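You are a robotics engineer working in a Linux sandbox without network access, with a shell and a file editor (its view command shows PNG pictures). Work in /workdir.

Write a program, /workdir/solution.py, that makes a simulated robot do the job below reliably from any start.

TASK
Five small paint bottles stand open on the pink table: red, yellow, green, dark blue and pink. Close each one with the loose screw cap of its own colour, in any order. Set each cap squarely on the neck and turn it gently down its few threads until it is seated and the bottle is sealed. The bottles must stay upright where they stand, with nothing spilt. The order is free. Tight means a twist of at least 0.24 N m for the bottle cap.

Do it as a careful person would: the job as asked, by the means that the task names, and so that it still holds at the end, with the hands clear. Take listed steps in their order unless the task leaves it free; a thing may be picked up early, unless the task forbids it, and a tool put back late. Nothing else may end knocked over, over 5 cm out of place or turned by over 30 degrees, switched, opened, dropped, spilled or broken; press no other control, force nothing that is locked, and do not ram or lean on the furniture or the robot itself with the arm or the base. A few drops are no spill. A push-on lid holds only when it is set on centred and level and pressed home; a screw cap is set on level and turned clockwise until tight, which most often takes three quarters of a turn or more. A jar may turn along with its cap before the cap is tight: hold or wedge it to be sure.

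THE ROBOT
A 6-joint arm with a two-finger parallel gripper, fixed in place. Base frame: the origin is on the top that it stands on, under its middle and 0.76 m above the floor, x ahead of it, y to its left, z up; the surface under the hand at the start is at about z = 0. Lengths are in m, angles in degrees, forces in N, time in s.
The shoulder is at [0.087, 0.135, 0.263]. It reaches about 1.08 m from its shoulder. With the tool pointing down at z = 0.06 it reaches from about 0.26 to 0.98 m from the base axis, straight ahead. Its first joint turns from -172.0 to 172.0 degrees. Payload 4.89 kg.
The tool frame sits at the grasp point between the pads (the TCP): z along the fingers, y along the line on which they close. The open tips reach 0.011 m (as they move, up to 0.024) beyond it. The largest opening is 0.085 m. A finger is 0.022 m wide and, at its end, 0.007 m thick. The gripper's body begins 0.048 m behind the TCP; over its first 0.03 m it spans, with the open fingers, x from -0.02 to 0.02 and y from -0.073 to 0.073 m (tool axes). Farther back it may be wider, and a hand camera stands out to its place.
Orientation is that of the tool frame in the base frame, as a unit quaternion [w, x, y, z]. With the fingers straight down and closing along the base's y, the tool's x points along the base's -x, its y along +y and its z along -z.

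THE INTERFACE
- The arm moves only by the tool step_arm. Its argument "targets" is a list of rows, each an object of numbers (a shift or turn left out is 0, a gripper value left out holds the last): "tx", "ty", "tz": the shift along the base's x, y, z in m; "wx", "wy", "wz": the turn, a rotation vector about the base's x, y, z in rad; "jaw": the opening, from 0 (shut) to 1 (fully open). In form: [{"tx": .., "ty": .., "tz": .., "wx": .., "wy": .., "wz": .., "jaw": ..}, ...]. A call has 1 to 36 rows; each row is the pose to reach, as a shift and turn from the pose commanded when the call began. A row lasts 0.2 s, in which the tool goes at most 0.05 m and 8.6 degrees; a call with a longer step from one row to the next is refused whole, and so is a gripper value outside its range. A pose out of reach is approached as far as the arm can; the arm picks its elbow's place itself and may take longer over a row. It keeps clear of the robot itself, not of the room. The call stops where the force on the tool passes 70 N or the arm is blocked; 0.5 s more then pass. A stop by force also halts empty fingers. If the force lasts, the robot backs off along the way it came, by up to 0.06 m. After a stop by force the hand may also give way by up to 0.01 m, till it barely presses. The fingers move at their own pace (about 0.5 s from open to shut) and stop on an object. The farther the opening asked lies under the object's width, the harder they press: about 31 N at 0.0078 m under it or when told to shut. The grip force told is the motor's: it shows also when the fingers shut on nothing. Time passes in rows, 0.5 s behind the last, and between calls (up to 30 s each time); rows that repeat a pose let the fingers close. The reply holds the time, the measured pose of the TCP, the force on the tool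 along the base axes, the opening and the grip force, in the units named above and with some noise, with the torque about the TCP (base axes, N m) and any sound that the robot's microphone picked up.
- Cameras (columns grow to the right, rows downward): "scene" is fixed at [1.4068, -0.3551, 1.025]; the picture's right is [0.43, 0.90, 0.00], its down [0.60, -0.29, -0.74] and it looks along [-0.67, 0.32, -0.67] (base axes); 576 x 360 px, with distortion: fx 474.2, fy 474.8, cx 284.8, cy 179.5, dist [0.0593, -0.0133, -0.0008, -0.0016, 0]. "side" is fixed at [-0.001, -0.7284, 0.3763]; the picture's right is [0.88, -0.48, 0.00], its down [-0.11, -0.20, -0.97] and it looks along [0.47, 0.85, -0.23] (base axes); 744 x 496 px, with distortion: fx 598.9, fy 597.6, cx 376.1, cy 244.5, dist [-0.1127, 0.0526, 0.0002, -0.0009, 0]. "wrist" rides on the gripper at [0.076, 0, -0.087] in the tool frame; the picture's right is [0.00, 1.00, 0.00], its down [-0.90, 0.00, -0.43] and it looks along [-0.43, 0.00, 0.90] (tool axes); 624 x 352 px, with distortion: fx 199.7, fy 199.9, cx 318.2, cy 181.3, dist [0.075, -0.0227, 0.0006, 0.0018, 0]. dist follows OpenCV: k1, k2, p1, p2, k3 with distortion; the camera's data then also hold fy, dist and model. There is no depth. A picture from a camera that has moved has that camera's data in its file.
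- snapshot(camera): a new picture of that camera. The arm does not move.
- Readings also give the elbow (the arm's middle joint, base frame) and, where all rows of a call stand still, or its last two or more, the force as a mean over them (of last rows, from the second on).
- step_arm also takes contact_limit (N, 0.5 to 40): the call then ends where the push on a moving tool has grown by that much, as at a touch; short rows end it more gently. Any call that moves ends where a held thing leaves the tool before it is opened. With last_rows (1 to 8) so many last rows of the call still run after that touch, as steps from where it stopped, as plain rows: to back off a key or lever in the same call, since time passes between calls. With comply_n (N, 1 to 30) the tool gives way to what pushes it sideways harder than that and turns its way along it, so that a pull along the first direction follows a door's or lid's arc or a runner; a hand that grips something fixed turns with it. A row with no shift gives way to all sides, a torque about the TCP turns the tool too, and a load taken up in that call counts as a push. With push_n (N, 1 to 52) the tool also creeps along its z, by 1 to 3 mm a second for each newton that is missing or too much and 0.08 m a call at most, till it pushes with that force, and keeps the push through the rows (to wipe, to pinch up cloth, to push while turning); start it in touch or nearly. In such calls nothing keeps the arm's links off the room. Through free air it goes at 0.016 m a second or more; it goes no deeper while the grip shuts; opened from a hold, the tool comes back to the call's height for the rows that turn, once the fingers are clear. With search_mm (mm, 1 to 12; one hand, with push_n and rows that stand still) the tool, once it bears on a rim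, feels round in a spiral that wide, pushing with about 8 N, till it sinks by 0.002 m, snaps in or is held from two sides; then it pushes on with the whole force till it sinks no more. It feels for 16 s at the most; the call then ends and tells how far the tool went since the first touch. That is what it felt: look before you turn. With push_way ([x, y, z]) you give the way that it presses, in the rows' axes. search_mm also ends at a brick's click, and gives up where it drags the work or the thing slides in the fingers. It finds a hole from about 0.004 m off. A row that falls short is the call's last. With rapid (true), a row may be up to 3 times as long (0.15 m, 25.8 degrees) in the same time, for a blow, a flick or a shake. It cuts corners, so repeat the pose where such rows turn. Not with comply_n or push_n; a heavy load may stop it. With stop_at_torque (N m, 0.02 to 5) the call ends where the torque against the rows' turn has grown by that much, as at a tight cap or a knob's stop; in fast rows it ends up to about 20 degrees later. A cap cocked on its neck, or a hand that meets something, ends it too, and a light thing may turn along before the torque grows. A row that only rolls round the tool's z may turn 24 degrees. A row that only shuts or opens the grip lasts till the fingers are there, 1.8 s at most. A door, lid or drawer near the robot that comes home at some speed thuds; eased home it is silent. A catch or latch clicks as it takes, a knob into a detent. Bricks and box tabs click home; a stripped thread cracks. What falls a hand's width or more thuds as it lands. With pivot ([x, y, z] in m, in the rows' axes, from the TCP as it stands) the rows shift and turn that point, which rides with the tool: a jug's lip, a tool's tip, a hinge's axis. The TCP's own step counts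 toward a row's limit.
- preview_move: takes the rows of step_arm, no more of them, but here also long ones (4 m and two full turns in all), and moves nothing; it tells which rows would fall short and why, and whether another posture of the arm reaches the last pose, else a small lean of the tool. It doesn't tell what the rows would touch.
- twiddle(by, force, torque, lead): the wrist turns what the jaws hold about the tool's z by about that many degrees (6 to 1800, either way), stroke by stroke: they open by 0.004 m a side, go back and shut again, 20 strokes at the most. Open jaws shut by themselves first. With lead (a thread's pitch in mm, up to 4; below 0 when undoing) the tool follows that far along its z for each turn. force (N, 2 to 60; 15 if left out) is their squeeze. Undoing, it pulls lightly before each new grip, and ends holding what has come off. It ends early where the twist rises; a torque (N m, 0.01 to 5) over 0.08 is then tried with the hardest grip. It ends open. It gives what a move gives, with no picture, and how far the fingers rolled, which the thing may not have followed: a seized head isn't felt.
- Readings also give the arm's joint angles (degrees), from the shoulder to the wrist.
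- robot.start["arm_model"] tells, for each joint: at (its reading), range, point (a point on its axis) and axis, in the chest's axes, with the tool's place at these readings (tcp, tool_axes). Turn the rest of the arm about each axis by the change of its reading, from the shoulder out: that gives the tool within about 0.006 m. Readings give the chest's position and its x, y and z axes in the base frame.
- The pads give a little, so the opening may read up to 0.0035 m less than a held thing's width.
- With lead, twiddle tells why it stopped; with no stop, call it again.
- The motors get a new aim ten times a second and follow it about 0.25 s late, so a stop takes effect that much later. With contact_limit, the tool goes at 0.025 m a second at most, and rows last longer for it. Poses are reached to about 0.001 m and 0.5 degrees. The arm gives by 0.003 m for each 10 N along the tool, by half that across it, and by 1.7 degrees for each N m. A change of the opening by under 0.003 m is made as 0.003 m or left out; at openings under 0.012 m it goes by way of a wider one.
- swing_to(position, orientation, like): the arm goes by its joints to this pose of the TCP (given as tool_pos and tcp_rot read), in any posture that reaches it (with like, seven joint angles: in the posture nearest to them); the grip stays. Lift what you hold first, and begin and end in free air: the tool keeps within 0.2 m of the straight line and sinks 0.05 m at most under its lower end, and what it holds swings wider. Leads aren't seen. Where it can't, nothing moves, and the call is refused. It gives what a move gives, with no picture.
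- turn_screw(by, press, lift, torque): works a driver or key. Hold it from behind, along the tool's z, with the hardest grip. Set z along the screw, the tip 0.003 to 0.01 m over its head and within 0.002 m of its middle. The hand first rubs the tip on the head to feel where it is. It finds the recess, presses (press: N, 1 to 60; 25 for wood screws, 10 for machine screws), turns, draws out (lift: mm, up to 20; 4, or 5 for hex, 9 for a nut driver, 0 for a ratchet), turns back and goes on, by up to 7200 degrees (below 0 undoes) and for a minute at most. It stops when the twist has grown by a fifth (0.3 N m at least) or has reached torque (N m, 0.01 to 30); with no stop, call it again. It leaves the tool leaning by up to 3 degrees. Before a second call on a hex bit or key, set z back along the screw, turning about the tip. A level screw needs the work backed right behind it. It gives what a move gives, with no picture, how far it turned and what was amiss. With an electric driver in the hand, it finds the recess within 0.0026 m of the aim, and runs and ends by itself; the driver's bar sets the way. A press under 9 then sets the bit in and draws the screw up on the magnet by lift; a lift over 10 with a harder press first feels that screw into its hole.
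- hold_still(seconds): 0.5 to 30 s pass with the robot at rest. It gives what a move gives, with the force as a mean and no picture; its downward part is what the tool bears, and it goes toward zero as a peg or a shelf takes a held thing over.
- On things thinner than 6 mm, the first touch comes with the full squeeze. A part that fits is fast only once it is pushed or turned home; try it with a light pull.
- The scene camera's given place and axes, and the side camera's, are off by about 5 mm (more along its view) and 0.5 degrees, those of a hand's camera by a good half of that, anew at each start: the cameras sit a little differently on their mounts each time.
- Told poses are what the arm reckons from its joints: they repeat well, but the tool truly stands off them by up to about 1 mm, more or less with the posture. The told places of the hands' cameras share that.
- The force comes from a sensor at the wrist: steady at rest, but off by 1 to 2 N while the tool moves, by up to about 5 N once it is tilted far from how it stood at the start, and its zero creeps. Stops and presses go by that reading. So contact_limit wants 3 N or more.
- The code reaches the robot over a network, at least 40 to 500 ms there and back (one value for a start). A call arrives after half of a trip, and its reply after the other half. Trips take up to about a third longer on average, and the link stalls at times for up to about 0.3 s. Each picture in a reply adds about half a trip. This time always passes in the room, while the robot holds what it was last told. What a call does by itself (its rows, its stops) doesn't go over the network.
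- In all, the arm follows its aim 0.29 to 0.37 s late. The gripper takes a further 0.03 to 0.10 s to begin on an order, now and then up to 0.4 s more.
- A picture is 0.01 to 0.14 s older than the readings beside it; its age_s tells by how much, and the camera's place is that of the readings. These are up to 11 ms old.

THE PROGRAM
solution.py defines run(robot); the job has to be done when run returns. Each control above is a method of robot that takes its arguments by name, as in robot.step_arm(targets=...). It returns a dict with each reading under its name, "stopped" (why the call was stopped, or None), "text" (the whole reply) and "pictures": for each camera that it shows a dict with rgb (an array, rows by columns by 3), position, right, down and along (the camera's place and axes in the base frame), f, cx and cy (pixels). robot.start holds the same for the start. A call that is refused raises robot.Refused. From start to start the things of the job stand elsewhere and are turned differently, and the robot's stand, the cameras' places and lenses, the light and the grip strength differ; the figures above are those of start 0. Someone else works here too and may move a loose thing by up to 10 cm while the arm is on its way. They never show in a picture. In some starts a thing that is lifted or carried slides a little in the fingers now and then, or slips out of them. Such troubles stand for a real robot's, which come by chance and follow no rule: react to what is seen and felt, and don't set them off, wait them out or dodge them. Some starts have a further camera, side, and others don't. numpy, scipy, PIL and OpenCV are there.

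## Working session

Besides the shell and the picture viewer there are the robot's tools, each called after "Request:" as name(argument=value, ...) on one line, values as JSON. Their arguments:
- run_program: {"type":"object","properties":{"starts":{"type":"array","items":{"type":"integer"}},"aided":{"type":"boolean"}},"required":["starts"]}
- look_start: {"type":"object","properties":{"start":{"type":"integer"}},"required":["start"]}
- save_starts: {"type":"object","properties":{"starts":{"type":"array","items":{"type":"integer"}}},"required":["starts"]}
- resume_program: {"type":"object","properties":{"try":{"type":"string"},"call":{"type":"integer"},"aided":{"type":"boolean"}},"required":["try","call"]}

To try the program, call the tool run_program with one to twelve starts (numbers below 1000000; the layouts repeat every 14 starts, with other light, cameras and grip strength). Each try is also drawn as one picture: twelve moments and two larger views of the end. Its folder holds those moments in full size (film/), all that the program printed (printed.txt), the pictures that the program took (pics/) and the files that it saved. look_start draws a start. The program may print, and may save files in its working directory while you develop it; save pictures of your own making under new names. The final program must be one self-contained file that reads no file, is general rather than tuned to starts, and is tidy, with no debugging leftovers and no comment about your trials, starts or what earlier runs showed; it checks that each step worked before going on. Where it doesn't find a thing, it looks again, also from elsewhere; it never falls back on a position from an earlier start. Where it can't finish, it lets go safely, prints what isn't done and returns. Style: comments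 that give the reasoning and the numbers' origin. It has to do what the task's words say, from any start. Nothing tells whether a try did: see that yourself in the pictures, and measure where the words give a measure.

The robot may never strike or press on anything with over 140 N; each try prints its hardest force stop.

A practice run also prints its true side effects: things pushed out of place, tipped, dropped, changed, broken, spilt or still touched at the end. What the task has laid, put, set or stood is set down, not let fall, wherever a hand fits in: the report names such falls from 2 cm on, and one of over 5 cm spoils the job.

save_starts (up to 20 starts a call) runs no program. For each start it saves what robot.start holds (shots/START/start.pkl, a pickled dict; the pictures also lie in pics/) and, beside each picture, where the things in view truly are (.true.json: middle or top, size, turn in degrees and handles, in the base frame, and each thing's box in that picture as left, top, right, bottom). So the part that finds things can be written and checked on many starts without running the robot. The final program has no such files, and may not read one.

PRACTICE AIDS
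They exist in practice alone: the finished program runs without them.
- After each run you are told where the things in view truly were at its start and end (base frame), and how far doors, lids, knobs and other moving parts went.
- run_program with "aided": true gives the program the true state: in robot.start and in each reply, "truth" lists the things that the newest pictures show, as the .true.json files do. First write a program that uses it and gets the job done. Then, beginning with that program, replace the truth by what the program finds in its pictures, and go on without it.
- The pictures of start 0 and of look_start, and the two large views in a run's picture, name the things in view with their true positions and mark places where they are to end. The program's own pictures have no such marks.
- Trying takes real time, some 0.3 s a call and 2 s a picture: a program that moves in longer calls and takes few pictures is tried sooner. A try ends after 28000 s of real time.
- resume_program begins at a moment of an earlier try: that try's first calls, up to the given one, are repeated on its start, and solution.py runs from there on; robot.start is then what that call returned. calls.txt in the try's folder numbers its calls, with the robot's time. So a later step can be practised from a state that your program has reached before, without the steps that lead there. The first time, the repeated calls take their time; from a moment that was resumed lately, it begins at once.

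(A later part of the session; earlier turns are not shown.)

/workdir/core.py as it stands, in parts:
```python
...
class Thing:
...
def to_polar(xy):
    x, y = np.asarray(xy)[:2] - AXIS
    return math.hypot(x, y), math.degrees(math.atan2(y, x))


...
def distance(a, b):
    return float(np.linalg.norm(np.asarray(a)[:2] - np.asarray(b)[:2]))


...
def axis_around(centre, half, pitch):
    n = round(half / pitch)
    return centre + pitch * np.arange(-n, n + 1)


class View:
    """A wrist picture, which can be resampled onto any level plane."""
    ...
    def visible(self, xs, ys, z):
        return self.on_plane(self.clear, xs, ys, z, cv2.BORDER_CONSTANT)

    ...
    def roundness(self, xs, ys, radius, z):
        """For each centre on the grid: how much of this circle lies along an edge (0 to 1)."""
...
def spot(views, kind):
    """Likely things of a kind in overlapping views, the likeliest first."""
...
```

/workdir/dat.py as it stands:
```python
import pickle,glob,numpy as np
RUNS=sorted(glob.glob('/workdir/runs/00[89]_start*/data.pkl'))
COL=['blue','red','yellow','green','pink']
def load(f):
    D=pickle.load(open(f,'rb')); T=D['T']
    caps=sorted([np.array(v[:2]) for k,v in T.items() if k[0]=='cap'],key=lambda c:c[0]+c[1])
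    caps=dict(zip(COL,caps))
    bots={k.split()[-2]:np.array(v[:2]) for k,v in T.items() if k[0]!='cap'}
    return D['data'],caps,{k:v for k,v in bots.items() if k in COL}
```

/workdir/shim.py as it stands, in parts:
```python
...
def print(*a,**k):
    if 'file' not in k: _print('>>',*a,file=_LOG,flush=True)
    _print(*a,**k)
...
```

Request:
run_program(starts=[41,42,43,44,45,46,47,48,49,50,51,52], aided=true)

```text
start 41: the program ran to its end; ended at 63 s after 49 calls; force stops 0; side effects: none; picture: runs/010_start41/film.png
truly, at the start (base frame, m): bottle of green watercolour middle [0.852, 0.182, 0.055], turned -7.0 degrees; bottle of red watercolour middle [0.353, -0.29, 0.055], turned 22.0 degrees; bottle of yellow watercolour middle [0.537, -0.106, 0.055], turned 21.0 degrees; bottle of dark blue watercolour middle [0.261, -0.47, 0.055], turned 123.0 degrees; bottle of pink watercolour middle [0.975, 0.139, 0.055], turned 29.0 degrees; scalloped card middle [0.44, 0.075, 0.001], turned 20.0 degrees; stacked paper cup middle [0.302, -0.005, 0.025], turned 169.0 degrees; stacked paper cup middle [0.301, -0.01, 0.026], turned -159.0 degrees; stacked paper cup middle [0.3, -0.016, 0.027], turned -5.0 degrees; stacked paper cup middle [0.299, -0.021, 0.027], turned -20.0 degrees; stacked paper cup middle [0.298, -0.027, 0.028], turned 154.0 degrees; stacked paper cup middle [0.297, -0.032, 0.029], turned 175.0 degrees; innermost cup of the lying stack middle [0.296, -0.037, 0.03], turned -13.0 degrees; cup of red water middle [0.244, 0.223, 0.029], turned 45.0 degrees; cup of yellow water middle [0.301, 0.293, 0.029], turned 92.0 degrees; cup of dark blue water middle [0.373, 0.348, 0.029], turned 139.0 degrees
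truly, at the end (base frame, m): bottle of green watercolour middle [0.852, 0.182, 0.055], turned -7.0 degrees; bottle of red watercolour middle [0.353, -0.29, 0.055], turned 22.0 degrees; bottle of yellow watercolour middle [0.537, -0.106, 0.055], turned 21.0 degrees; bottle of dark blue watercolour middle [0.261, -0.47, 0.055], turned 123.0 degrees; bottle of pink watercolour middle [0.975, 0.139, 0.055], turned 29.0 degrees; bowl middle [0.778, 0.53, 0.026], turned 45.0 degrees; lab beaker middle [0.64, 0.463, 0.048], turned 75.0 degrees; sponge middle [0.87, 0.417, 0.016]; art brush middle [0.653, 0.73, 0.126], turned 63.0 degrees; art brush middle [0.624, 0.712, 0.125], turned 140.0 degrees; art brush middle [0.642, 0.733, 0.126], turned 95.0 degrees; art brush middle [0.626, 0.725, 0.126], turned 143.0 degrees; teaspoon middle [0.583, 0.562, 0.007], turned 15.0 degrees; needle guard middle [0.882, 0.347, 0.003], turned 115.0 degrees; tall glass middle [0.644, 0.712, 0.075], turned 45.0 degrees; yellow-hub syringe plunger middle [0.777, 0.293, 0.007], slid to 0.0255 (shut 0.0, open 0.053)
truly, parts that move: blue-hub syringe plunger slides from 0 (shut) to 53 (open) mm: 30.6 at the start, 30.6 to 30.6 on the way, 30.6 at the end; turntable plate turns from 0 (shut) to 360 (open) degrees: -0 at the start, -0 to -0 on the way, -0 at the end; green-hub syringe plunger slides from 0 (shut) to 53 (open) mm: -0 at the start, -0 to -0 on the way, -0 at the end; yellow-hub syringe plunger slides from 0 (shut) to 53 (open) mm: 25.5 at the start, 25.5 to 25.5 on the way, 25.5 at the end

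start 42: the program ran to its end; ended at 71 s after 43 calls; force stops 0; side effects: none; picture: runs/010_start42/film.png
truly, at the start (base frame, m): bottle of green watercolour middle [0.665, -0.165, 0.055], turned -72.0 degrees; bottle of red watercolour middle [0.516, -0.028, 0.055], turned -11.0 degrees; bottle of yellow watercolour middle [0.619, -0.016, 0.055], turned 68.0 degrees; bottle of dark blue watercolour middle [0.317, -0.125, 0.055], turned -22.0 degrees; bottle of pink watercolour middle [0.868, 0.156, 0.055], turned -159.0 degrees; spare paper cup middle [0.516, 0.41, 0.029], turned 65.0 degrees; blank scalloped card middle [0.632, 0.352, 0.001], turned -155.0 degrees; needle guard middle [0.677, 0.257, 0.005], turned -42.0 degrees; lab beaker middle [0.605, 0.499, 0.048], turned 75.0 degrees; yellow-hub syringe middle [0.703, 0.286, 0.005], turned -42.0 degrees; cup of pink water middle [0.474, 0.495, 0.029], turned -127.0 degrees; cup of green water middle [0.396, 0.453, 0.029], turned -174.0 degrees; yellow-hub syringe plunger middle [0.741, 0.328, 0.007], slid to 0.0255 (shut 0.0, open 0.053); green-hub syringe middle [0.725, 0.257, 0.005], turned -49.0 degrees; bottle cap middle [0.369, 0.55, 0.106], turned 41.0 degrees; green-hub syringe plunger middle [0.749, 0.277, 0.006], slid to -0.0 (shut 0.0, open 0.053)
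truly, at the end (base frame, m): bottle of green watercolour middle [0.665, -0.165, 0.055], turned -72.0 degrees; bottle of red watercolour middle [0.516, -0.028, 0.055], turned -11.0 degrees; bottle of yellow watercolour middle [0.619, -0.016, 0.055], turned 68.0 degrees; bottle of dark blue watercolour middle [0.317, -0.125, 0.055], turned -22.0 degrees; bottle of pink watercolour middle [0.868, 0.156, 0.055], turned -159.0 degrees; bowl middle [0.742, 0.566, 0.026], turned 45.0 degrees; sponge middle [0.834, 0.453, 0.016]; lab beaker middle [0.605, 0.499, 0.048], turned 75.0 degrees; needle guard middle [0.847, 0.382, 0.003], turned 115.0 degrees; yellow-hub syringe plunger middle [0.741, 0.328, 0.007], slid to 0.0255 (shut 0.0, open 0.053); art brush middle [0.618, 0.766, 0.126], turned 63.0 degrees; art brush middle [0.588, 0.748, 0.125], turned 140.0 degrees; yellow-hub syringe middle [0.703, 0.286, 0.005], turned -42.0 degrees; blank scalloped card middle [0.632, 0.352, 0.001], turned -155.0 degrees; art brush middle [0.606, 0.769, 0.126], turned 95.0 degrees; art brush middle [0.591, 0.761, 0.126], turned 143.0 degrees
truly, parts that move: yellow-hub syringe plunger slides from 0 (shut) to 53 (open) mm: 25.5 at the start, 25.5 to 25.5 on the way, 25.5 at the end; green-hub syringe plunger slides from 0 (shut) to 53 (open) mm: -0 at the start, -0 to -0 on the way, -0 at the end; blue-hub syringe plunger slides from 0 (shut) to 53 (open) mm: 30.6 at the start, 30.6 to 30.6 on the way, 30.6 at the end; turntable plate turns from 0 (shut) to 360 (open) degrees: -0 at the start, -0 to -0 on the way, -0 at the end

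start 43: the program ran to its end; ended at 61 s after 43 calls; force stops 0; side effects: none; picture: runs/010_start43/film.png
truly, at the start (base frame, m): bottle of green watercolour middle [0.479, 0.008, 0.055], turned 85.0 degrees; bottle of red watercolour middle [0.325, -0.199, 0.055], turned -90.0 degrees; bottle of yellow watercolour middle [0.492, -0.089, 0.055], turned -126.0 degrees; bottle of dark blue watercolour middle [0.246, -0.355, 0.055], turned 152.0 degrees; bottle of pink watercolour middle [0.933, 0.179, 0.055], turned -160.0 degrees; scalloped card middle [0.37, 0.075, 0.001], turned 20.0 degrees; stacked paper cup middle [0.231, -0.005, 0.025], turned 169.0 degrees; stacked paper cup middle [0.23, -0.01, 0.026], turned -159.0 degrees; stacked paper cup middle [0.229, -0.016, 0.027], turned -5.0 degrees; stacked paper cup middle [0.228, -0.021, 0.027], turned -20.0 degrees; stacked paper cup middle [0.227, -0.027, 0.028], turned 154.0 degrees; stacked paper cup middle [0.226, -0.032, 0.029], turned 175.0 degrees; innermost cup of the lying stack middle [0.225, -0.037, 0.03], turned -13.0 degrees; needle guard middle [0.641, 0.221, 0.005], turned -42.0 degrees; spare paper cup middle [0.481, 0.375, 0.029], turned 65.0 degrees; cup of dark blue water middle [0.303, 0.348, 0.029], turned 139.0 degrees
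truly, at the end (base frame, m): bottle of green watercolour middle [0.479, 0.008, 0.055], turned 85.0 degrees; bottle of red watercolour middle [0.325, -0.199, 0.055], turned -90.0 degrees; bottle of yellow watercolour middle [0.492, -0.089, 0.055], turned -126.0 degrees; bottle of dark blue watercolour middle [0.246, -0.355, 0.055], turned 152.0 degrees; bottle of pink watercolour middle [0.933, 0.179, 0.055], turned -160.0 degrees; bowl middle [0.707, 0.53, 0.026], turned 45.0 degrees; sponge middle [0.799, 0.417, 0.016]; lab beaker middle [0.569, 0.463, 0.048], turned 75.0 degrees; needle guard middle [0.811, 0.347, 0.003], turned 115.0 degrees; art brush middle [0.583, 0.73, 0.126], turned 63.0 degrees; art brush middle [0.553, 0.712, 0.125], turned 140.0 degrees; art brush middle [0.571, 0.733, 0.126], turned 95.0 degrees; art brush middle [0.555, 0.725, 0.126], turned 143.0 degrees; yellow-hub syringe plunger middle [0.706, 0.293, 0.007], slid to 0.0255 (shut 0.0, open 0.053); tall glass middle [0.573, 0.712, 0.075], turned 45.0 degrees; teaspoon middle [0.513, 0.562, 0.007], turned 15.0 degrees
truly, parts that move: blue-hub syringe plunger slides from 0 (shut) to 53 (open) mm: 30.6 at the start, 30.6 to 30.6 on the way, 30.6 at the end; turntable plate turns from 0 (shut) to 360 (open) degrees: -0 at the start, -0 to -0 on the way, -0 at the end; green-hub syringe plunger slides from 0 (shut) to 53 (open) mm: -0 at the start, -0 to -0 on the way, -0 at the end; yellow-hub syringe plunger slides from 0 (shut) to 53 (open) mm: 25.5 at the start, 25.5 to 25.5 on the way, 25.5 at the end

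start 44: the program ran to its end; ended at 71 s after 49 calls; force stops 0; side effects: none; picture: runs/010_start44/film.png
truly, at the start (base frame, m): bottle of green watercolour middle [0.644, 0.193, 0.055], turned 102.0 degrees; bottle of red watercolour middle [0.472, -0.197, 0.055], turned -179.0 degrees; bottle of yellow watercolour middle [0.598, -0.304, 0.055], turned 113.0 degrees; bottle of dark blue watercolour middle [0.548, -0.155, 0.055], turned 158.0 degrees; bottle of pink watercolour middle [0.747, 0.007, 0.055], turned -161.0 degrees; bottle cap middle [0.551, -0.269, 0.008], turned 45.0 degrees; bottle cap middle [0.658, -0.163, 0.008], turned 45.0 degrees; bottle cap middle [0.445, -0.375, 0.008], turned 45.0 degrees; bottle cap middle [0.764, -0.057, 0.008], turned 45.0 degrees; blue-hub syringe middle [0.262, -0.235, 0.005], turned 149.0 degrees; innermost cup of the lying stack middle [0.296, -0.037, 0.03], turned -13.0 degrees; stacked paper cup middle [0.297, -0.032, 0.029], turned 175.0 degrees
truly, at the end (base frame, m): bottle of green watercolour middle [0.644, 0.193, 0.055], turned 102.0 degrees; bottle of red watercolour middle [0.472, -0.197, 0.055], turned -179.0 degrees; bottle of yellow watercolour middle [0.598, -0.304, 0.055], turned 113.0 degrees; bottle of dark blue watercolour middle [0.548, -0.155, 0.055], turned 158.0 degrees; bottle of pink watercolour middle [0.747, 0.007, 0.055], turned -161.0 degrees; bowl middle [0.778, 0.53, 0.026], turned 45.0 degrees; lab beaker middle [0.64, 0.463, 0.048], turned 75.0 degrees; sponge middle [0.87, 0.417, 0.016]; art brush middle [0.653, 0.73, 0.126], turned 63.0 degrees; art brush middle [0.624, 0.712, 0.125], turned 140.0 degrees; art brush middle [0.642, 0.733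, 0.126], turned 95.0 degrees; art brush middle [0.626, 0.725, 0.126], turned 143.0 degrees; teaspoon middle [0.583, 0.562, 0.007], turned 15.0 degrees; tall glass middle [0.644, 0.712, 0.075], turned 45.0 degrees; yellow-hub syringe plunger middle [0.777, 0.293, 0.007], slid to 0.0255 (shut 0.0, open 0.053); blank scalloped card middle [0.667, 0.316, 0.001], turned -155.0 degrees
truly, parts that move: blue-hub syringe plunger slides from 0 (shut) to 53 (open) mm: 30.6 at the start, 30.6 to 30.6 on the way, 30.6 at the end; turntable plate turns from 0 (shut) to 360 (open) degrees: -0 at the start, -0 to -0 on the way, -0 at the end; green-hub syringe plunger slides from 0 (shut) to 53 (open) mm: -0 at the start, -0 to -0 on the way, -0 at the end; yellow-hub syringe plunger slides from 0 (shut) to 53 (open) mm: 25.5 at the start, 25.5 to 25.5 on the way, 25.5 at the end

start 45: the program ran to its end; ended at 63 s after 43 calls; force stops 0; side effects: none; picture: runs/010_start45/film.png
truly, at the start (base frame, m): bottle of green watercolour middle [0.606, -0.234, 0.055], turned 158.0 degrees; bottle of red watercolour middle [0.467, -0.127, 0.055], turned -57.0 degrees; bottle of yellow watercolour middle [0.534, -0.074, 0.055], turned 142.0 degrees; bottle of dark blue watercolour middle [0.211, -0.472, 0.055], turned 117.0 degrees; bottle of pink watercolour middle [0.666, 0.105, 0.055], turned 17.0 degrees; bottle cap middle [0.481, -0.269, 0.008], turned 45.0 degrees; bottle cap middle [0.587, -0.163, 0.008], turned 45.0 degrees; bottle cap middle [0.375, -0.375, 0.008], turned 45.0 degrees; bottle cap middle [0.693, -0.057, 0.008], turned 45.0 degrees
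truly, at the end (base frame, m): bottle of green watercolour middle [0.606, -0.234, 0.055], turned 158.0 degrees; bottle of red watercolour middle [0.467, -0.127, 0.055], turned -57.0 degrees; bottle of yellow watercolour middle [0.534, -0.074, 0.055], turned 142.0 degrees; bottle of dark blue watercolour middle [0.211, -0.472, 0.055], turned 117.0 degrees; bottle of pink watercolour middle [0.666, 0.105, 0.055], turned 17.0 degrees; bowl middle [0.707, 0.53, 0.026], turned 45.0 degrees; sponge middle [0.799, 0.417, 0.016]; lab beaker middle [0.569, 0.463, 0.048], turned 75.0 degrees; needle guard middle [0.811, 0.347, 0.003], turned 115.0 degrees; art brush middle [0.583, 0.731, 0.126], turned 63.0 degrees; art brush middle [0.553, 0.712, 0.125], turned 140.0 degrees; art brush middle [0.571, 0.733, 0.126], turned 95.0 degrees; art brush middle [0.555, 0.725, 0.126], turned 143.0 degrees; yellow-hub syringe plunger middle [0.706, 0.293, 0.007], slid to 0.0255 (shut 0.0, open 0.053); tall glass middle [0.573, 0.712, 0.075], turned 45.0 degrees; teaspoon middle [0.513, 0.562, 0.007], turned 15.0 degrees
truly, parts that move: blue-hub syringe plunger slides from 0 (shut) to 53 (open) mm: 30.6 at the start, 30.6 to 30.6 on the way, 30.6 at the end; turntable plate turns from 0 (shut) to 360 (open) degrees: -0 at the start, -0 to -0 on the way, -0 at the end; green-hub syringe plunger slides from 0 (shut) to 53 (open) mm: -0 at the start, -0 to -0 on the way, -0 at the end; yellow-hub syringe plunger slides from 0 (shut) to 53 (open) mm: 25.5 at the start, 25.5 to 25.5 on the way, 25.5 at the end

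start 46: the program ran to its end; ended at 63 s after 49 calls; force stops 0; side effects: none; picture: runs/010_start46/film.png
truly, at the start (base frame, m): bottle of green watercolour middle [0.551, -0.22, 0.055], turned 84.0 degrees; bottle of red watercolour middle [0.352, -0.14, 0.055], turned 85.0 degrees; bottle of yellow watercolour middle [0.529, -0.083, 0.055], turned -13.0 degrees; bottle of dark blue watercolour middle [0.132, -0.457, 0.055], turned -30.0 degrees; bottle of pink watercolour middle [0.641, 0.083, 0.055], turned -103.0 degrees; spare paper cup middle [0.516, 0.339, 0.029], turned 65.0 degrees; blank scalloped card middle [0.632, 0.281, 0.001], turned -155.0 degrees; cup of green water middle [0.396, 0.382, 0.029], turned -174.0 degrees; cup of dark blue water middle [0.338, 0.313, 0.029], turned 139.0 degrees; cup of pink water middle [0.474, 0.424, 0.029], turned -127.0 degrees; lab beaker middle [0.605, 0.428, 0.048], turned 75.0 degrees; bottle cap middle [0.311, 0.431, 0.106], turned 33.0 degrees; bottle cap middle [0.369, 0.479, 0.106], turned 41.0 degrees; yellow-hub syringe middle [0.703, 0.215, 0.005], turned -42.0 degrees; cup of yellow water middle [0.265, 0.258, 0.029], turned 92.0 degrees; scalloped card middle [0.405, 0.04, 0.001], turned 20.0 degrees
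truly, at the end (base frame, m): bottle of green watercolour middle [0.551, -0.22, 0.055], turned 84.0 degrees; bottle of red watercolour middle [0.352, -0.14, 0.055], turned 85.0 degrees; bottle of yellow watercolour middle [0.529, -0.083, 0.055], turned -13.0 degrees; bottle of dark blue watercolour middle [0.132, -0.457, 0.055], turned -30.0 degrees; bottle of pink watercolour middle [0.641, 0.083, 0.055], turned -103.0 degrees; bowl middle [0.742, 0.495, 0.026], turned 45.0 degrees; art brush middle [0.618, 0.695, 0.126], turned 63.0 degrees; sponge middle [0.834, 0.382, 0.016]; art brush middle [0.588, 0.677, 0.125], turned 140.0 degrees; art brush middle [0.606, 0.698, 0.126], turned 95.0 degrees; art brush middle [0.591, 0.69, 0.126], turned 143.0 degrees; lab beaker middle [0.605, 0.428, 0.048], turned 75.0 degrees; tall glass middle [0.608, 0.677, 0.075], turned 45.0 degrees; needle guard middle [0.847, 0.312, 0.003], turned 115.0 degrees; teaspoon middle [0.548, 0.527, 0.007], turned 15.0 degrees; yellow-hub syringe plunger middle [0.741, 0.258, 0.007], slid to 0.0255 (shut 0.0, open 0.053)
truly, parts that move: blue-hub syringe plunger slides from 0 (shut) to 53 (open) mm: 30.6 at the start, 30.6 to 30.6 on the way, 30.6 at the end; turntable plate turns from 0 (shut) to 360 (open) degrees: -0 at the start, -0 to -0 on the way, -0 at the end; green-hub syringe plunger slides from 0 (shut) to 53 (open) mm: -0 at the start, -0 to -0 on the way, -0 at the end; yellow-hub syringe plunger slides from 0 (shut) to 53 (open) mm: 25.5 at the start, 25.5 to 25.5 on the way, 25.5 at the end

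start 47: the program ran to its end; ended at 77 s after 43 calls; force stops 0; side effects: none; picture: runs/010_start47/film.png
truly, at the start (base frame, m): bottle of green watercolour middle [0.486, -0.038, 0.055], turned 168.0 degrees; bottle of red watercolour middle [0.269, -0.28, 0.055], turned -164.0 degrees; bottle of yellow watercolour middle [0.598, -0.051, 0.055], turned -21.0 degrees; bottle of dark blue watercolour middle [0.335, -0.092, 0.055], turned 149.0 degrees; bottle of pink watercolour middle [0.881, 0.116, 0.055], turned 159.0 degrees; bottle cap middle [0.481, -0.269, 0.008], turned 45.0 degrees; bottle cap middle [0.375, -0.375, 0.008], turned 45.0 degrees; bottle cap middle [0.587, -0.163, 0.008], turned 45.0 degrees; bottle cap middle [0.693, -0.057, 0.008], turned 45.0 degrees; blue-hub syringe middle [0.191, -0.235, 0.005], turned 149.0 degrees; blue-hub syringe plunger middle [0.159, -0.288, 0.007], slid to 0.0306 (shut 0.0, open 0.053)
truly, at the end (base frame, m): bottle of green watercolour middle [0.486, -0.038, 0.055], turned 168.0 degrees; bottle of red watercolour middle [0.269, -0.28, 0.055], turned -164.0 degrees; bottle of yellow watercolour middle [0.598, -0.051, 0.055], turned -21.0 degrees; bottle of dark blue watercolour middle [0.335, -0.092, 0.055], turned 149.0 degrees; bottle of pink watercolour middle [0.881, 0.116, 0.055], turned 159.0 degrees; bowl middle [0.707, 0.53, 0.026], turned 45.0 degrees; sponge middle [0.799, 0.417, 0.016]; lab beaker middle [0.569, 0.463, 0.048], turned 75.0 degrees; needle guard middle [0.811, 0.347, 0.003], turned 115.0 degrees; art brush middle [0.583, 0.731, 0.126], turned 63.0 degrees; art brush middle [0.553, 0.712, 0.125], turned 140.0 degrees; art brush middle [0.571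, 0.733, 0.126], turned 95.0 degrees; art brush middle [0.555, 0.725, 0.126], turned 143.0 degrees; yellow-hub syringe plunger middle [0.706, 0.293, 0.007], slid to 0.0255 (shut 0.0, open 0.053); tall glass middle [0.573, 0.712, 0.075], turned 45.0 degrees; teaspoon middle [0.513, 0.562, 0.007], turned 15.0 degrees
truly, parts that move: blue-hub syringe plunger slides from 0 (shut) to 53 (open) mm: 30.6 at the start, 30.6 to 30.6 on the way, 30.6 at the end; turntable plate turns from 0 (shut) to 360 (open) degrees: -0 at the start, -0 to -0 on the way, -0 at the end; green-hub syringe plunger slides from 0 (shut) to 53 (open) mm: -0 at the start, -0 to -0 on the way, -0 at the end; yellow-hub syringe plunger slides from 0 (shut) to 53 (open) mm: 25.5 at the start, 25.5 to 25.5 on the way, 25.5 at the end

start 48: the program ran to its end; ended at 60 s after 43 calls; force stops 0; side effects: none; picture: runs/010_start48/film.png
truly, at the start (base frame, m): bottle of green watercolour middle [0.74, 0.004, 0.055], turned 128.0 degrees; bottle of red watercolour middle [0.462, -0.189, 0.055], turned -142.0 degrees; bottle of yellow watercolour middle [0.384, -0.144, 0.055], turned -118.0 degrees; bottle of dark blue watercolour middle [0.148, -0.354, 0.055], turned -73.0 degrees; bottle of pink watercolour middle [0.583, 0.057, 0.055], turned 110.0 degrees; bottle cap middle [0.481, -0.269, 0.008], turned 45.0 degrees; bottle cap middle [0.375, -0.375, 0.008], turned 45.0 degrees; bottle cap middle [0.587, -0.163, 0.008], turned 45.0 degrees; blue-hub syringe middle [0.191, -0.235, 0.005], turned 149.0 degrees; blue-hub syringe plunger middle [0.159, -0.288, 0.007], slid to 0.0306 (shut 0.0, open 0.053); innermost cup of the lying stack middle [0.225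, -0.037, 0.03], turned -13.0 degrees; stacked paper cup middle [0.226, -0.032, 0.029], turned 175.0 degrees; stacked paper cup middle [0.227, -0.027, 0.028], turned 154.0 degrees; stacked paper cup middle [0.228, -0.021, 0.027], turned -20.0 degrees; cocktail stick middle [0.121, -0.192, 0.001], turned 145.0 degrees; stacked paper cup middle [0.229, -0.016, 0.027], turned -5.0 degrees
truly, at the end (base frame, m): bottle of green watercolour middle [0.74, 0.004, 0.055], turned 128.0 degrees; bottle of red watercolour middle [0.462, -0.189, 0.055], turned -142.0 degrees; bottle of yellow watercolour middle [0.384, -0.144, 0.055], turned -118.0 degrees; bottle of dark blue watercolour middle [0.148, -0.354, 0.055], turned -73.0 degrees; bottle of pink watercolour middle [0.583, 0.057, 0.055], turned 110.0 degrees; bowl middle [0.707, 0.53, 0.026], turned 45.0 degrees; sponge middle [0.799, 0.417, 0.016]; lab beaker middle [0.569, 0.463, 0.048], turned 75.0 degrees; needle guard middle [0.811, 0.347, 0.003], turned 115.0 degrees; art brush middle [0.583, 0.731, 0.126], turned 63.0 degrees; art brush middle [0.553, 0.712, 0.125], turned 140.0 degrees; art brush middle [0.571, 0.733, 0.126], turned 95.0 degrees; art brush middle [0.555, 0.725, 0.126], turned 143.0 degrees; yellow-hub syringe plunger middle [0.706, 0.293, 0.007], slid to 0.0255 (shut 0.0, open 0.053); tall glass middle [0.573, 0.712, 0.075], turned 45.0 degrees; teaspoon middle [0.513, 0.562, 0.007], turned 15.0 degrees
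truly, parts that move: blue-hub syringe plunger slides from 0 (shut) to 53 (open) mm: 30.6 at the start, 30.6 to 30.6 on the way, 30.6 at the end; turntable plate turns from 0 (shut) to 360 (open) degrees: -0 at the start, -0 to -0 on the way, -0 at the end; green-hub syringe plunger slides from 0 (shut) to 53 (open) mm: -0 at the start, -0 to -0 on the way, -0 at the end; yellow-hub syringe plunger slides from 0 (shut) to 53 (open) mm: 25.5 at the start, 25.5 to 25.5 on the way, 25.5 at the end

start 49: the program ran to its end; ended at 65 s after 43 calls; force stops 0; side effects: none; picture: runs/010_start49/film.png
truly, at the start (base frame, m): bottle of green watercolour middle [0.602, 0.161, 0.055], turned 39.0 degrees; bottle of red watercolour middle [0.484, 0.009, 0.055], turned 91.0 degrees; bottle of yellow watercolour middle [0.654, 0.053, 0.055], turned -7.0 degrees; bottle of dark blue watercolour middle [0.197, -0.425, 0.055], turned -71.0 degrees; bottle of pink watercolour middle [0.646, -0.101, 0.055], turned -178.0 degrees; bottle cap middle [0.587, -0.163, 0.008], turned 45.0 degrees; bottle cap middle [0.481, -0.269, 0.008], turned 45.0 degrees; bottle cap middle [0.693, -0.057, 0.008], turned 45.0 degrees; bottle cap middle [0.375, -0.375, 0.008], turned 45.0 degrees
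truly, at the end (base frame, m): bottle of green watercolour middle [0.602, 0.161, 0.055], turned 39.0 degrees; bottle of red watercolour middle [0.484, 0.009, 0.055], turned 91.0 degrees; bottle of yellow watercolour middle [0.654, 0.053, 0.055], turned -7.0 degrees; bottle of dark blue watercolour middle [0.197, -0.425, 0.055], turned -71.0 degrees; bottle of pink watercolour middle [0.646, -0.101, 0.055], turned -178.0 degrees; bowl middle [0.707, 0.53, 0.026], turned 45.0 degrees; sponge middle [0.799, 0.417, 0.016]; lab beaker middle [0.569, 0.463, 0.048], turned 75.0 degrees; needle guard middle [0.811, 0.347, 0.003], turned 115.0 degrees; art brush middle [0.583, 0.73, 0.126], turned 63.0 degrees; art brush middle [0.553, 0.712, 0.125], turned 140.0 degrees; art brush middle [0.571, 0.733, 0.126], turned 95.0 degrees; art brush middle [0.555, 0.725, 0.126], turned 143.0 degrees; yellow-hub syringe plunger middle [0.706, 0.293, 0.007], slid to 0.0255 (shut 0.0, open 0.053); tall glass middle [0.573, 0.712, 0.075], turned 45.0 degrees; teaspoon middle [0.513, 0.562, 0.007], turned 15.0 degrees
truly, parts that move: blue-hub syringe plunger slides from 0 (shut) to 53 (open) mm: 30.6 at the start, 30.6 to 30.6 on the way, 30.6 at the end; turntable plate turns from 0 (shut) to 360 (open) degrees: -0 at the start, -0 to -0 on the way, -0 at the end; green-hub syringe plunger slides from 0 (shut) to 53 (open) mm: -0 at the start, -0 to -0 on the way, -0 at the end; yellow-hub syringe plunger slides from 0 (shut) to 53 (open) mm: 25.5 at the start, 25.5 to 25.5 on the way, 25.5 at the end

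start 50: the program ran to its end; ended at 70 s after 43 calls; force stops 0; side effects: none; picture: runs/010_start50/film.png
truly, at the start (base frame, m): bottle of green watercolour middle [0.545, -0.218, 0.055], turned 104.0 degrees; bottle of red watercolour middle [0.482, -0.055, 0.055], turned -103.0 degrees; bottle of yellow watercolour middle [0.39, -0.112, 0.055], turned -177.0 degrees; bottle of dark blue watercolour middle [0.269, -0.431, 0.055], turned -147.0 degrees; bottle of pink watercolour middle [0.864, 0.291, 0.055], turned 58.0 degrees; spare paper cup middle [0.481, 0.375, 0.029], turned 65.0 degrees; blank scalloped card middle [0.596, 0.317, 0.001], turned -155.0 degrees; lab beaker middle [0.569, 0.463, 0.048], turned 75.0 degrees; cup of pink water middle [0.438, 0.46, 0.029], turned -127.0 degrees; yellow-hub syringe middle [0.668, 0.25, 0.005], turned -42.0 degrees; cup of green water middle [0.361, 0.417, 0.029], turned -174.0 degrees; yellow-hub syringe plunger middle [0.706, 0.293, 0.007], slid to 0.0255 (shut 0.0, open 0.053); cup of dark blue water middle [0.303, 0.348, 0.029], turned 139.0 degrees; green-hub syringe middle [0.69, 0.221, 0.005], turned -49.0 degrees; green-hub syringe plunger middle [0.714, 0.242, 0.006], slid to -0.0 (shut 0.0, open 0.053); bottle cap middle [0.334, 0.515, 0.106], turned 41.0 degrees
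truly, at the end (base frame, m): bottle of green watercolour middle [0.545, -0.218, 0.055], turned 104.0 degrees; bottle of red watercolour middle [0.482, -0.055, 0.055], turned -103.0 degrees; bottle of yellow watercolour middle [0.39, -0.112, 0.055], turned -177.0 degrees; bottle of dark blue watercolour middle [0.269, -0.431, 0.055], turned -147.0 degrees; bottle of pink watercolour middle [0.864, 0.291, 0.055], turned 58.0 degrees; bowl middle [0.707, 0.53, 0.026], turned 45.0 degrees; sponge middle [0.799, 0.417, 0.016]; lab beaker middle [0.569, 0.463, 0.048], turned 75.0 degrees; needle guard middle [0.811, 0.347, 0.003], turned 115.0 degrees; art brush middle [0.583, 0.731, 0.126], turned 63.0 degrees; art brush middle [0.553, 0.712, 0.125], turned 140.0 degrees; art brush middle [0.571, 0.733, 0.126], turned 95.0 degrees; art brush middle [0.555, 0.725, 0.126], turned 143.0 degrees; yellow-hub syringe plunger middle [0.706, 0.293, 0.007], slid to 0.0255 (shut 0.0, open 0.053); tall glass middle [0.573, 0.712, 0.075], turned 45.0 degrees; teaspoon middle [0.513, 0.562, 0.007], turned 15.0 degrees
truly, parts that move: yellow-hub syringe plunger slides from 0 (shut) to 53 (open) mm: 25.5 at the start, 25.5 to 25.5 on the way, 25.5 at the end; green-hub syringe plunger slides from 0 (shut) to 53 (open) mm: -0 at the start, -0 to -0 on the way, -0 at the end; blue-hub syringe plunger slides from 0 (shut) to 53 (open) mm: 30.6 at the start, 30.6 to 30.6 on the way, 30.6 at the end; turntable plate turns from 0 (shut) to 360 (open) degrees: -0 at the start, -0 to -0 on the way, -0 at the end

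start 51: the program ran to its end; ended at 66 s after 43 calls; force stops 0; side effects: none; picture: runs/010_start51/film.png
truly, at the start (base frame, m): bottle of green watercolour middle [0.754, -0.02, 0.055], turned -143.0 degrees; bottle of red watercolour middle [0.266, -0.361, 0.055], turned -121.0 degrees; bottle of yellow watercolour middle [0.463, -0.151, 0.055], turned -180.0 degrees; bottle of dark blue watercolour middle [0.211, -0.493, 0.055], turned 51.0 degrees; bottle of pink watercolour middle [0.609, 0.063, 0.055], turned 109.0 degrees; scalloped card middle [0.37, 0.075, 0.001], turned 20.0 degrees; bottle cap middle [0.587, -0.163, 0.008], turned 45.0 degrees; stacked paper cup middle [0.231, -0.005, 0.025], turned 169.0 degrees; stacked paper cup middle [0.23, -0.01, 0.026], turned -159.0 degrees; stacked paper cup middle [0.229, -0.016, 0.027], turned -5.0 degrees; stacked paper cup middle [0.228, -0.021, 0.027], turned -20.0 degrees; stacked paper cup middle [0.227, -0.027, 0.028], turned 154.0 degrees; stacked paper cup middle [0.226, -0.032, 0.029], turned 175.0 degrees; innermost cup of the lying stack middle [0.225, -0.037, 0.03], turned -13.0 degrees; bottle cap middle [0.693, -0.057, 0.008], turned 45.0 degrees; bottle cap middle [0.481, -0.269, 0.008], turned 45.0 degrees
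truly, at the end (base frame, m): bottle of green watercolour middle [0.754, -0.02, 0.055], turned -143.0 degrees; bottle of red watercolour middle [0.266, -0.361, 0.055], turned -121.0 degrees; bottle of yellow watercolour middle [0.463, -0.151, 0.055], turned -180.0 degrees; bottle of dark blue watercolour middle [0.211, -0.493, 0.055], turned 51.0 degrees; bottle of pink watercolour middle [0.609, 0.063, 0.055], turned 109.0 degrees; bowl middle [0.707, 0.53, 0.026], turned 45.0 degrees; sponge middle [0.799, 0.417, 0.016]; lab beaker middle [0.569, 0.463, 0.048], turned 75.0 degrees; needle guard middle [0.811, 0.347, 0.003], turned 115.0 degrees; art brush middle [0.583, 0.731, 0.126], turned 63.0 degrees; art brush middle [0.553, 0.712, 0.125], turned 140.0 degrees; art brush middle [0.571, 0.733, 0.126], turned 95.0 degrees; art brush middle [0.555, 0.725, 0.126], turned 143.0 degrees; yellow-hub syringe plunger middle [0.706, 0.293, 0.007], slid to 0.0255 (shut 0.0, open 0.053); tall glass middle [0.573, 0.712, 0.075], turned 45.0 degrees; teaspoon middle [0.513, 0.562, 0.007], turned 15.0 degrees
truly, parts that move: blue-hub syringe plunger slides from 0 (shut) to 53 (open) mm: 30.6 at the start, 30.6 to 30.6 on the way, 30.6 at the end; turntable plate turns from 0 (shut) to 360 (open) degrees: -0 at the start, -0 to -0 on the way, -0 at the end; green-hub syringe plunger slides from 0 (shut) to 53 (open) mm: -0 at the start, -0 to -0 on the way, -0 at the end; yellow-hub syringe plunger slides from 0 (shut) to 53 (open) mm: 25.5 at the start, 25.5 to 25.5 on the way, 25.5 at the end

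start 52: the program ran to its end; ended at 68 s after 44 calls; force stops 0; side effects: none; picture: runs/010_start52/film.png
truly, at the start (base frame, m): bottle of green watercolour middle [0.544, -0.124, 0.055], turned -168.0 degrees; bottle of red watercolour middle [0.462, -0.18, 0.055], turned -4.0 degrees; bottle of yellow watercolour middle [0.348, -0.247, 0.055], turned 169.0 degrees; bottle of dark blue watercolour middle [0.305, -0.416, 0.055], turned -103.0 degrees; bottle of pink watercolour middle [0.906, 0.134, 0.055], turned -39.0 degrees; bottle cap middle [0.375, -0.375, 0.008], turned 45.0 degrees; bottle cap middle [0.481, -0.269, 0.008], turned 45.0 degrees; blue-hub syringe plunger middle [0.159, -0.288, 0.007], slid to 0.0306 (shut 0.0, open 0.053); blue-hub syringe middle [0.191, -0.235, 0.005], turned 149.0 degrees
truly, at the end (base frame, m): bottle of green watercolour middle [0.544, -0.124, 0.055], turned -168.0 degrees; bottle of red watercolour middle [0.462, -0.18, 0.055], turned -4.0 degrees; bottle of yellow watercolour middle [0.348, -0.247, 0.055], turned 169.0 degrees; bottle of dark blue watercolour middle [0.305, -0.416, 0.055], turned -103.0 degrees; bottle of pink watercolour middle [0.906, 0.134, 0.055], turned -39.0 degrees; bowl middle [0.707, 0.53, 0.026], turned 45.0 degrees; sponge middle [0.799, 0.417, 0.016]; lab beaker middle [0.569, 0.463, 0.048], turned 75.0 degrees; needle guard middle [0.811, 0.347, 0.003], turned 115.0 degrees; art brush middle [0.583, 0.731, 0.126], turned 63.0 degrees; art brush middle [0.553, 0.712, 0.125], turned 140.0 degrees; art brush middle [0.571, 0.733, 0.126], turned 95.0 degrees; art brush middle [0.555, 0.725, 0.126], turned 143.0 degrees; yellow-hub syringe plunger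 middle [0.706, 0.293, 0.007], slid to 0.0255 (shut 0.0, open 0.053); tall glass middle [0.573, 0.712, 0.075], turned 45.0 degrees; teaspoon middle [0.513, 0.562, 0.007], turned 15.0 degrees
truly, parts that move: blue-hub syringe plunger slides from 0 (shut) to 53 (open) mm: 30.6 at the start, 30.6 to 30.6 on the way, 30.6 at the end; turntable plate turns from 0 (shut) to 360 (open) degrees: -0 at the start, -0 to -0 on the way, -0 at the end; green-hub syringe plunger slides from 0 (shut) to 53 (open) mm: -0 at the start, -0 to -0 on the way, -0 at the end; yellow-hub syringe plunger slides from 0 (shut) to 53 (open) mm: 25.5 at the start, 25.5 to 25.5 on the way, 25.5 at the end
```

```bash
cd /workdir; cat > sv.py <<'E'
import pickle,glob,numpy as np
import dat
_T={}
for f in dat.RUNS:
    k=int(f.split('start')[1].split('/')[0])%14
    try: _T=pickle.load(open('/workdir/layouts.pkl','rb')); break
    except Exception: _,c,b=dat.load(f); _T[k]=(c,b)
pickle.dump(_T,open('/workdir/layouts.pkl','wb'))
def truth(start):
    c,b=_T[start%14]; r=lambda d:{('dark blue' if k=='blue' else k):v for k,v in d.items()}
    return r(c),r(b)
def sets(pat='010_*'):
    for f in sorted(glob.glob('/workdir/runs/%s/pics.pkl'%pat)):
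        s=int(f.split('start')[1].split('/')[0]); P=pickle.load(open(f,'rb'))
        yield s,[p['pic'] for p in P if p['where']=='survey'],*truth(s)
E
cat > /tmp/v3.py <<'E'
import sys,time; sys.path.insert(0,'/workdir')
from sv import *; from core import *
np.set_printoptions(precision=2,suppress=True,linewidth=200)
for s,pics,caps,bots in sets():
    V=[View(p) for p in pics]; t=time.time()
    for kind,tr,ot in (('bottle',bots,caps),('cap',caps,bots)):
        H=[h for h in spot(V,kind) if 0.24<to_polar(h.xy)[0]<0.99]; o=''
        for k,c in tr.items():
            b=max([h for h in H if distance(h.xy,c)<0.02] or [Thing(c,None,0)],key=lambda h:h.score)
            o+=' %s%s %.2f/%d'%(k[0],'' if b.colour==k else '!',b.score,1e3*distance(b.xy,c))
        fs=[h for h in H if min(distance(h.xy,c) for c in tr.values())>0.02][:3]
        print(s,len(V),kind[0],o,'|',*['%.2f%s'%(h.score,'*' if min(distance(h.xy,c) for c in ot.values())<0.04 else h.xy) for h in fs])
E
python3 /tmp/v3.py
```

```text
41 24 b  g 0.43/5 r 0.37/3 y 0.34/3 d 0.42/6 p! 0.00/0 | 0.33[0.24 0.21] 0.29[0.56 0.36] 0.28[0.52 0.44]
41 24 c  d 0.64/5 r 0.52/4 y 0.50/5 g 0.58/5 p 0.41/5 | 0.36[0.63 0.57] 0.31[0.21 0.33] 0.29[0.25 0.23]
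42 21 b  g 0.47/5 r 0.40/4 y! 0.25/2 d 0.46/4 p 0.29/4 | 0.30[0.21 0.24] 0.29[0.52 0.41] 0.27[0.35 0.36]
42 21 c  d 0.67/3 r 0.50/4 y 0.55/4 g 0.63/3 p 0.47/4 | 0.44[0.33 0.39] 0.36[0.58 0.6 ] 0.35*
43 21 b  g 0.48/3 r 0.33/5 y 0.36/4 d 0.43/3 p 0.22/4 | 0.29[0.18 0.21] 0.28[0.31 0.34] 0.25[0.36 0.4 ]
43 21 c  d 0.68/5 r 0.52/4 y 0.52/5 g 0.62/5 p 0.40/5 | 0.37[0.55 0.57] 0.34[0.17 0.23] 0.32[0.48 0.37]
44 24 b  g 0.44/4 r 0.35/1 y 0.31/2 d! 0.38/2 p 0.22/1 | 0.35[0.56 0.37] 0.30[0.25 0.21] 0.28[0.38 0.34]
44 24 c  d 0.61/1 r 0.50/1 y 0.54/0 g 0.56/2 p 0.36/3 | 0.40[0.63 0.57] 0.31[0.25 0.24] 0.30[0.56 0.38]
45 21 b  g 0.47/1 r 0.43/2 y 0.38/2 d 0.50/2 p 0.33/2 | 0.30[0.19 0.21] 0.27[0.49 0.38] 0.26[0.32 0.34]
45 21 c  d 0.70/3 r 0.54/2 y 0.56/2 g 0.63/2 p 0.45/2 | 0.38[0.56 0.57] 0.33[0.45 0.47] 0.32*
46 24 b  g 0.32/4 r 0.31/2 y 0.32/2 d 0.48/3 p 0.28/2 | 0.29[0.27 0.24] 0.28[0.4  0.36] 0.28[0.53 0.35]
46 24 c  d 0.65/3 r 0.50/3 y 0.44/2 g 0.61/4 p 0.41/3 | 0.36[0.59 0.53] 0.33* 0.29[0.24 0.36]
47 21 b  g 0.46/1 r 0.32/2 y 0.27/0 d 0.45/0 p 0.32/0 | 0.32[0.19 0.21] 0.29[0.5  0.38] 0.28[0.32 0.33]
47 21 c  d 0.68/1 r 0.51/1 y 0.52/0 g 0.60/0 p 0.46/0 | 0.42[0.56 0.57] 0.35* 0.34[0.49 0.38]
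48 21 b  g 0.41/2 r 0.37/2 y 0.30/3 d! 0.41/3 p 0.26/1 | 0.30[0.19 0.21] 0.26[0.49 0.38] 0.25[0.31 0.34]
48 21 c  d 0.68/2 r 0.51/2 y 0.51/1 g 0.61/2 p 0.45/2 | 0.37[0.56 0.57] 0.31[0.48 0.37] 0.30[0.44 0.47]
49 21 b  g 0.47/4 r 0.41/3 y 0.39/2 d 0.50/4 p 0.26/4 | 0.30[0.19 0.22] 0.28[0.32 0.33] 0.27[0.49 0.38]
49 21 c  d 0.67/3 r 0.53/2 y 0.54/3 g 0.57/4 p 0.43/3 | 0.39[0.56 0.57] 0.32[0.49 0.38] 0.32[0.44 0.48]
50 21 b  g 0.35/0 r 0.42/2 y 0.29/1 d 0.43/0 p 0.26/2 | 0.31[0.19 0.21] 0.26[0.32 0.34] 0.26[0.5  0.37]
50 21 c  d 0.66/0 r 0.51/1 y 0.56/2 g 0.61/2 p 0.38/1 | 0.38[0.56 0.57] 0.31[0.14 0.33] 0.30[0.48 0.38]
51 21 b  g 0.39/3 r 0.39/1 y 0.37/2 d 0.45/2 p 0.22/3 | 0.29[0.19 0.22] 0.29[0.32 0.33] 0.27[0.49 0.38]
51 21 c  d 0.68/3 r 0.51/2 y 0.54/3 g 0.62/3 p 0.39/3 | 0.39[0.56 0.57] 0.31[0.48 0.37] 0.29[0.14 0.34]
52 21 b  g 0.44/2 r 0.39/2 y! 0.25/6 d 0.47/2 p 0.29/2 | 0.29[0.19 0.21] 0.26[0.31 0.34] 0.26[0.36 0.4 ]
52 21 c  d 0.67/3 r 0.52/2 y 0.59/2 g 0.62/2 p 0.43/2 | 0.40[0.56 0.57] 0.31* 0.30[0.48 0.38]
```

```bash
cd /workdir; cat > /tmp/v4.py <<'E'
import sys,time; sys.path.insert(0,'/workdir')
from sv import *; from core import *
np.set_printoptions(precision=2,suppress=True,linewidth=220)
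RS=[0.0102,0.012,0.0135,0.017,0.0208,0.025,0.030]; ZS=[0.003,0.016,0.03,0.045,0.058,0.068,0.075,0.085,0.096,0.103,0.11]
rows=[]
for s,pics,caps,bots in sets():
    V=[View(p) for p in pics]
    for h in spot(V,'bottle'):
        if not 0.24<to_polar(h.xy)[0]<0.99: continue
        lab=[k for k,c in bots.items() if distance(c,h.xy)<0.012]
        F=0;W=0
        for v in V:
            sl=distance(v.eye,h.xy)/(v.eye[2]-0.11); xs,ys=(axis_around(c,0.04,0.0015) for c in h.xy); m=len(xs)//2
            w=np.clip((1-sl)/0.7,0,1)*v.visible(xs,ys,0.11)[m-6:m+7,m-6:m+7].min()
            if w<=0: continue
            F=F+w*np.array([[v.roundness(xs,ys,r,z)[m-1:m+2,m-1:m+2].max() for z in ZS] for r in RS]); W+=w
        rows.append((s,lab[0] if lab else None,h.xy,F/(W+0.2)))
pickle.dump(rows,open('/tmp/rows.pkl','wb'))
print(np.array(ZS)*1e3)
for k in ('pink','yellow',None):
    A=np.array([r[3] for r in rows if r[1]==k]); print(k,len(A)); print(A.mean(0))
E
python3 /tmp/v4.py
```

```text
[  3.  16.  30.  45.  58.  68.  75.  85.  96. 103. 110.]
pink 11
[[0.06 0.07 0.08 0.05 0.03 0.05 0.14 0.25 0.3  0.33 0.33]
 [0.07 0.06 0.07 0.07 0.06 0.09 0.19 0.26 0.28 0.29 0.29]
 [0.08 0.06 0.07 0.09 0.09 0.11 0.17 0.22 0.25 0.24 0.22]
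 [0.16 0.12 0.1  0.16 0.19 0.23 0.19 0.15 0.16 0.14 0.09]
 [0.24 0.24 0.21 0.22 0.28 0.3  0.29 0.24 0.11 0.06 0.05]
 [0.12 0.18 0.2  0.2  0.21 0.18 0.15 0.11 0.07 0.04 0.04]
 [0.08 0.09 0.13 0.13 0.1  0.08 0.07 0.06 0.06 0.05 0.04]]
yellow 12
[[0.08 0.07 0.08 0.11 0.08 0.1  0.17 0.3  0.36 0.34 0.35]
 [0.07 0.08 0.1  0.12 0.11 0.13 0.19 0.3  0.34 0.32 0.32]
 [0.07 0.08 0.12 0.15 0.14 0.16 0.19 0.28 0.33 0.31 0.26]
 [0.16 0.11 0.13 0.21 0.25 0.25 0.22 0.22 0.22 0.21 0.14]
 [0.25 0.25 0.23 0.25 0.31 0.35 0.34 0.26 0.14 0.09 0.08]
 [0.15 0.22 0.23 0.21 0.21 0.2  0.18 0.13 0.08 0.05 0.04]
 [0.08 0.1  0.13 0.12 0.09 0.08 0.07 0.06 0.06 0.05 0.04]]
None 180
[[0.03 0.04 0.05 0.08 0.09 0.09 0.11 0.16 0.21 0.24 0.25]
 [0.03 0.03 0.05 0.08 0.11 0.11 0.13 0.17 0.23 0.25 0.23]
 [0.02 0.02 0.05 0.08 0.12 0.14 0.15 0.18 0.23 0.24 0.21]
 [0.02 0.02 0.04 0.08 0.15 0.2  0.22 0.24 0.24 0.22 0.18]
 [0.02 0.02 0.04 0.09 0.16 0.23 0.26 0.26 0.23 0.21 0.16]
 [0.02 0.03 0.05 0.09 0.15 0.18 0.2  0.24 0.22 0.17 0.14]
 [0.02 0.03 0.06 0.09 0.11 0.12 0.14 0.14 0.12 0.1  0.08]]
```

```bash
cd /workdir; cat > /tmp/v5.py <<'E'
import pickle,numpy as np
np.set_printoptions(precision=2,suppress=True,linewidth=220)
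rows=pickle.load(open('/tmp/rows.pkl','rb'))
RS=[0.0102,0.012,0.0135,0.017,0.0208,0.025,0.030]; ZS=[0.003,0.016,0.03,0.045,0.058,0.068,0.075,0.085,0.096,0.103,0.11]
F=np.array([r[3] for r in rows]); y=np.array([r[1] is not None for r in rows])
g=lambda r,z:np.clip(F[:,RS.index(r),ZS.index(z)],1e-3,1)
a,b,c,d=g(0.0208,0.003),g(0.0208,0.075),g(0.0102,0.11),g(0.0135,0.096)
for n,s in dict(mean=(a+b+c)/3,mean2=(2*a+b+c)/4,geo=(a*b*c)**(1/3),mn=np.minimum(np.minimum(a,b),c),neg=(a+b+c-g(0.0208,0.103))/3).items():
    print(n,np.sort(s[y])[:8],np.sort(s[~y])[::-1][:8])
E
python3 /tmp/v5.py
```

```text
mean [0.22 0.25 0.25 0.25 0.26 0.27 0.27 0.27] [0.33 0.32 0.31 0.28 0.27 0.27 0.27 0.26]
mean2 [0.2  0.22 0.24 0.24 0.25 0.25 0.25 0.26] [0.32 0.31 0.27 0.26 0.25 0.25 0.22 0.22]
geo [0.2  0.24 0.25 0.25 0.25 0.26 0.26 0.27] [0.32 0.3  0.25 0.25 0.23 0.23 0.21 0.2 ]
mn [0.11 0.11 0.12 0.14 0.14 0.16 0.17 0.18] [0.27 0.17 0.17 0.17 0.15 0.15 0.15 0.14]
neg [0.21 0.23 0.23 0.24 0.24 0.24 0.25 0.25] [0.21 0.2  0.18 0.18 0.18 0.18 0.17 0.17]
```

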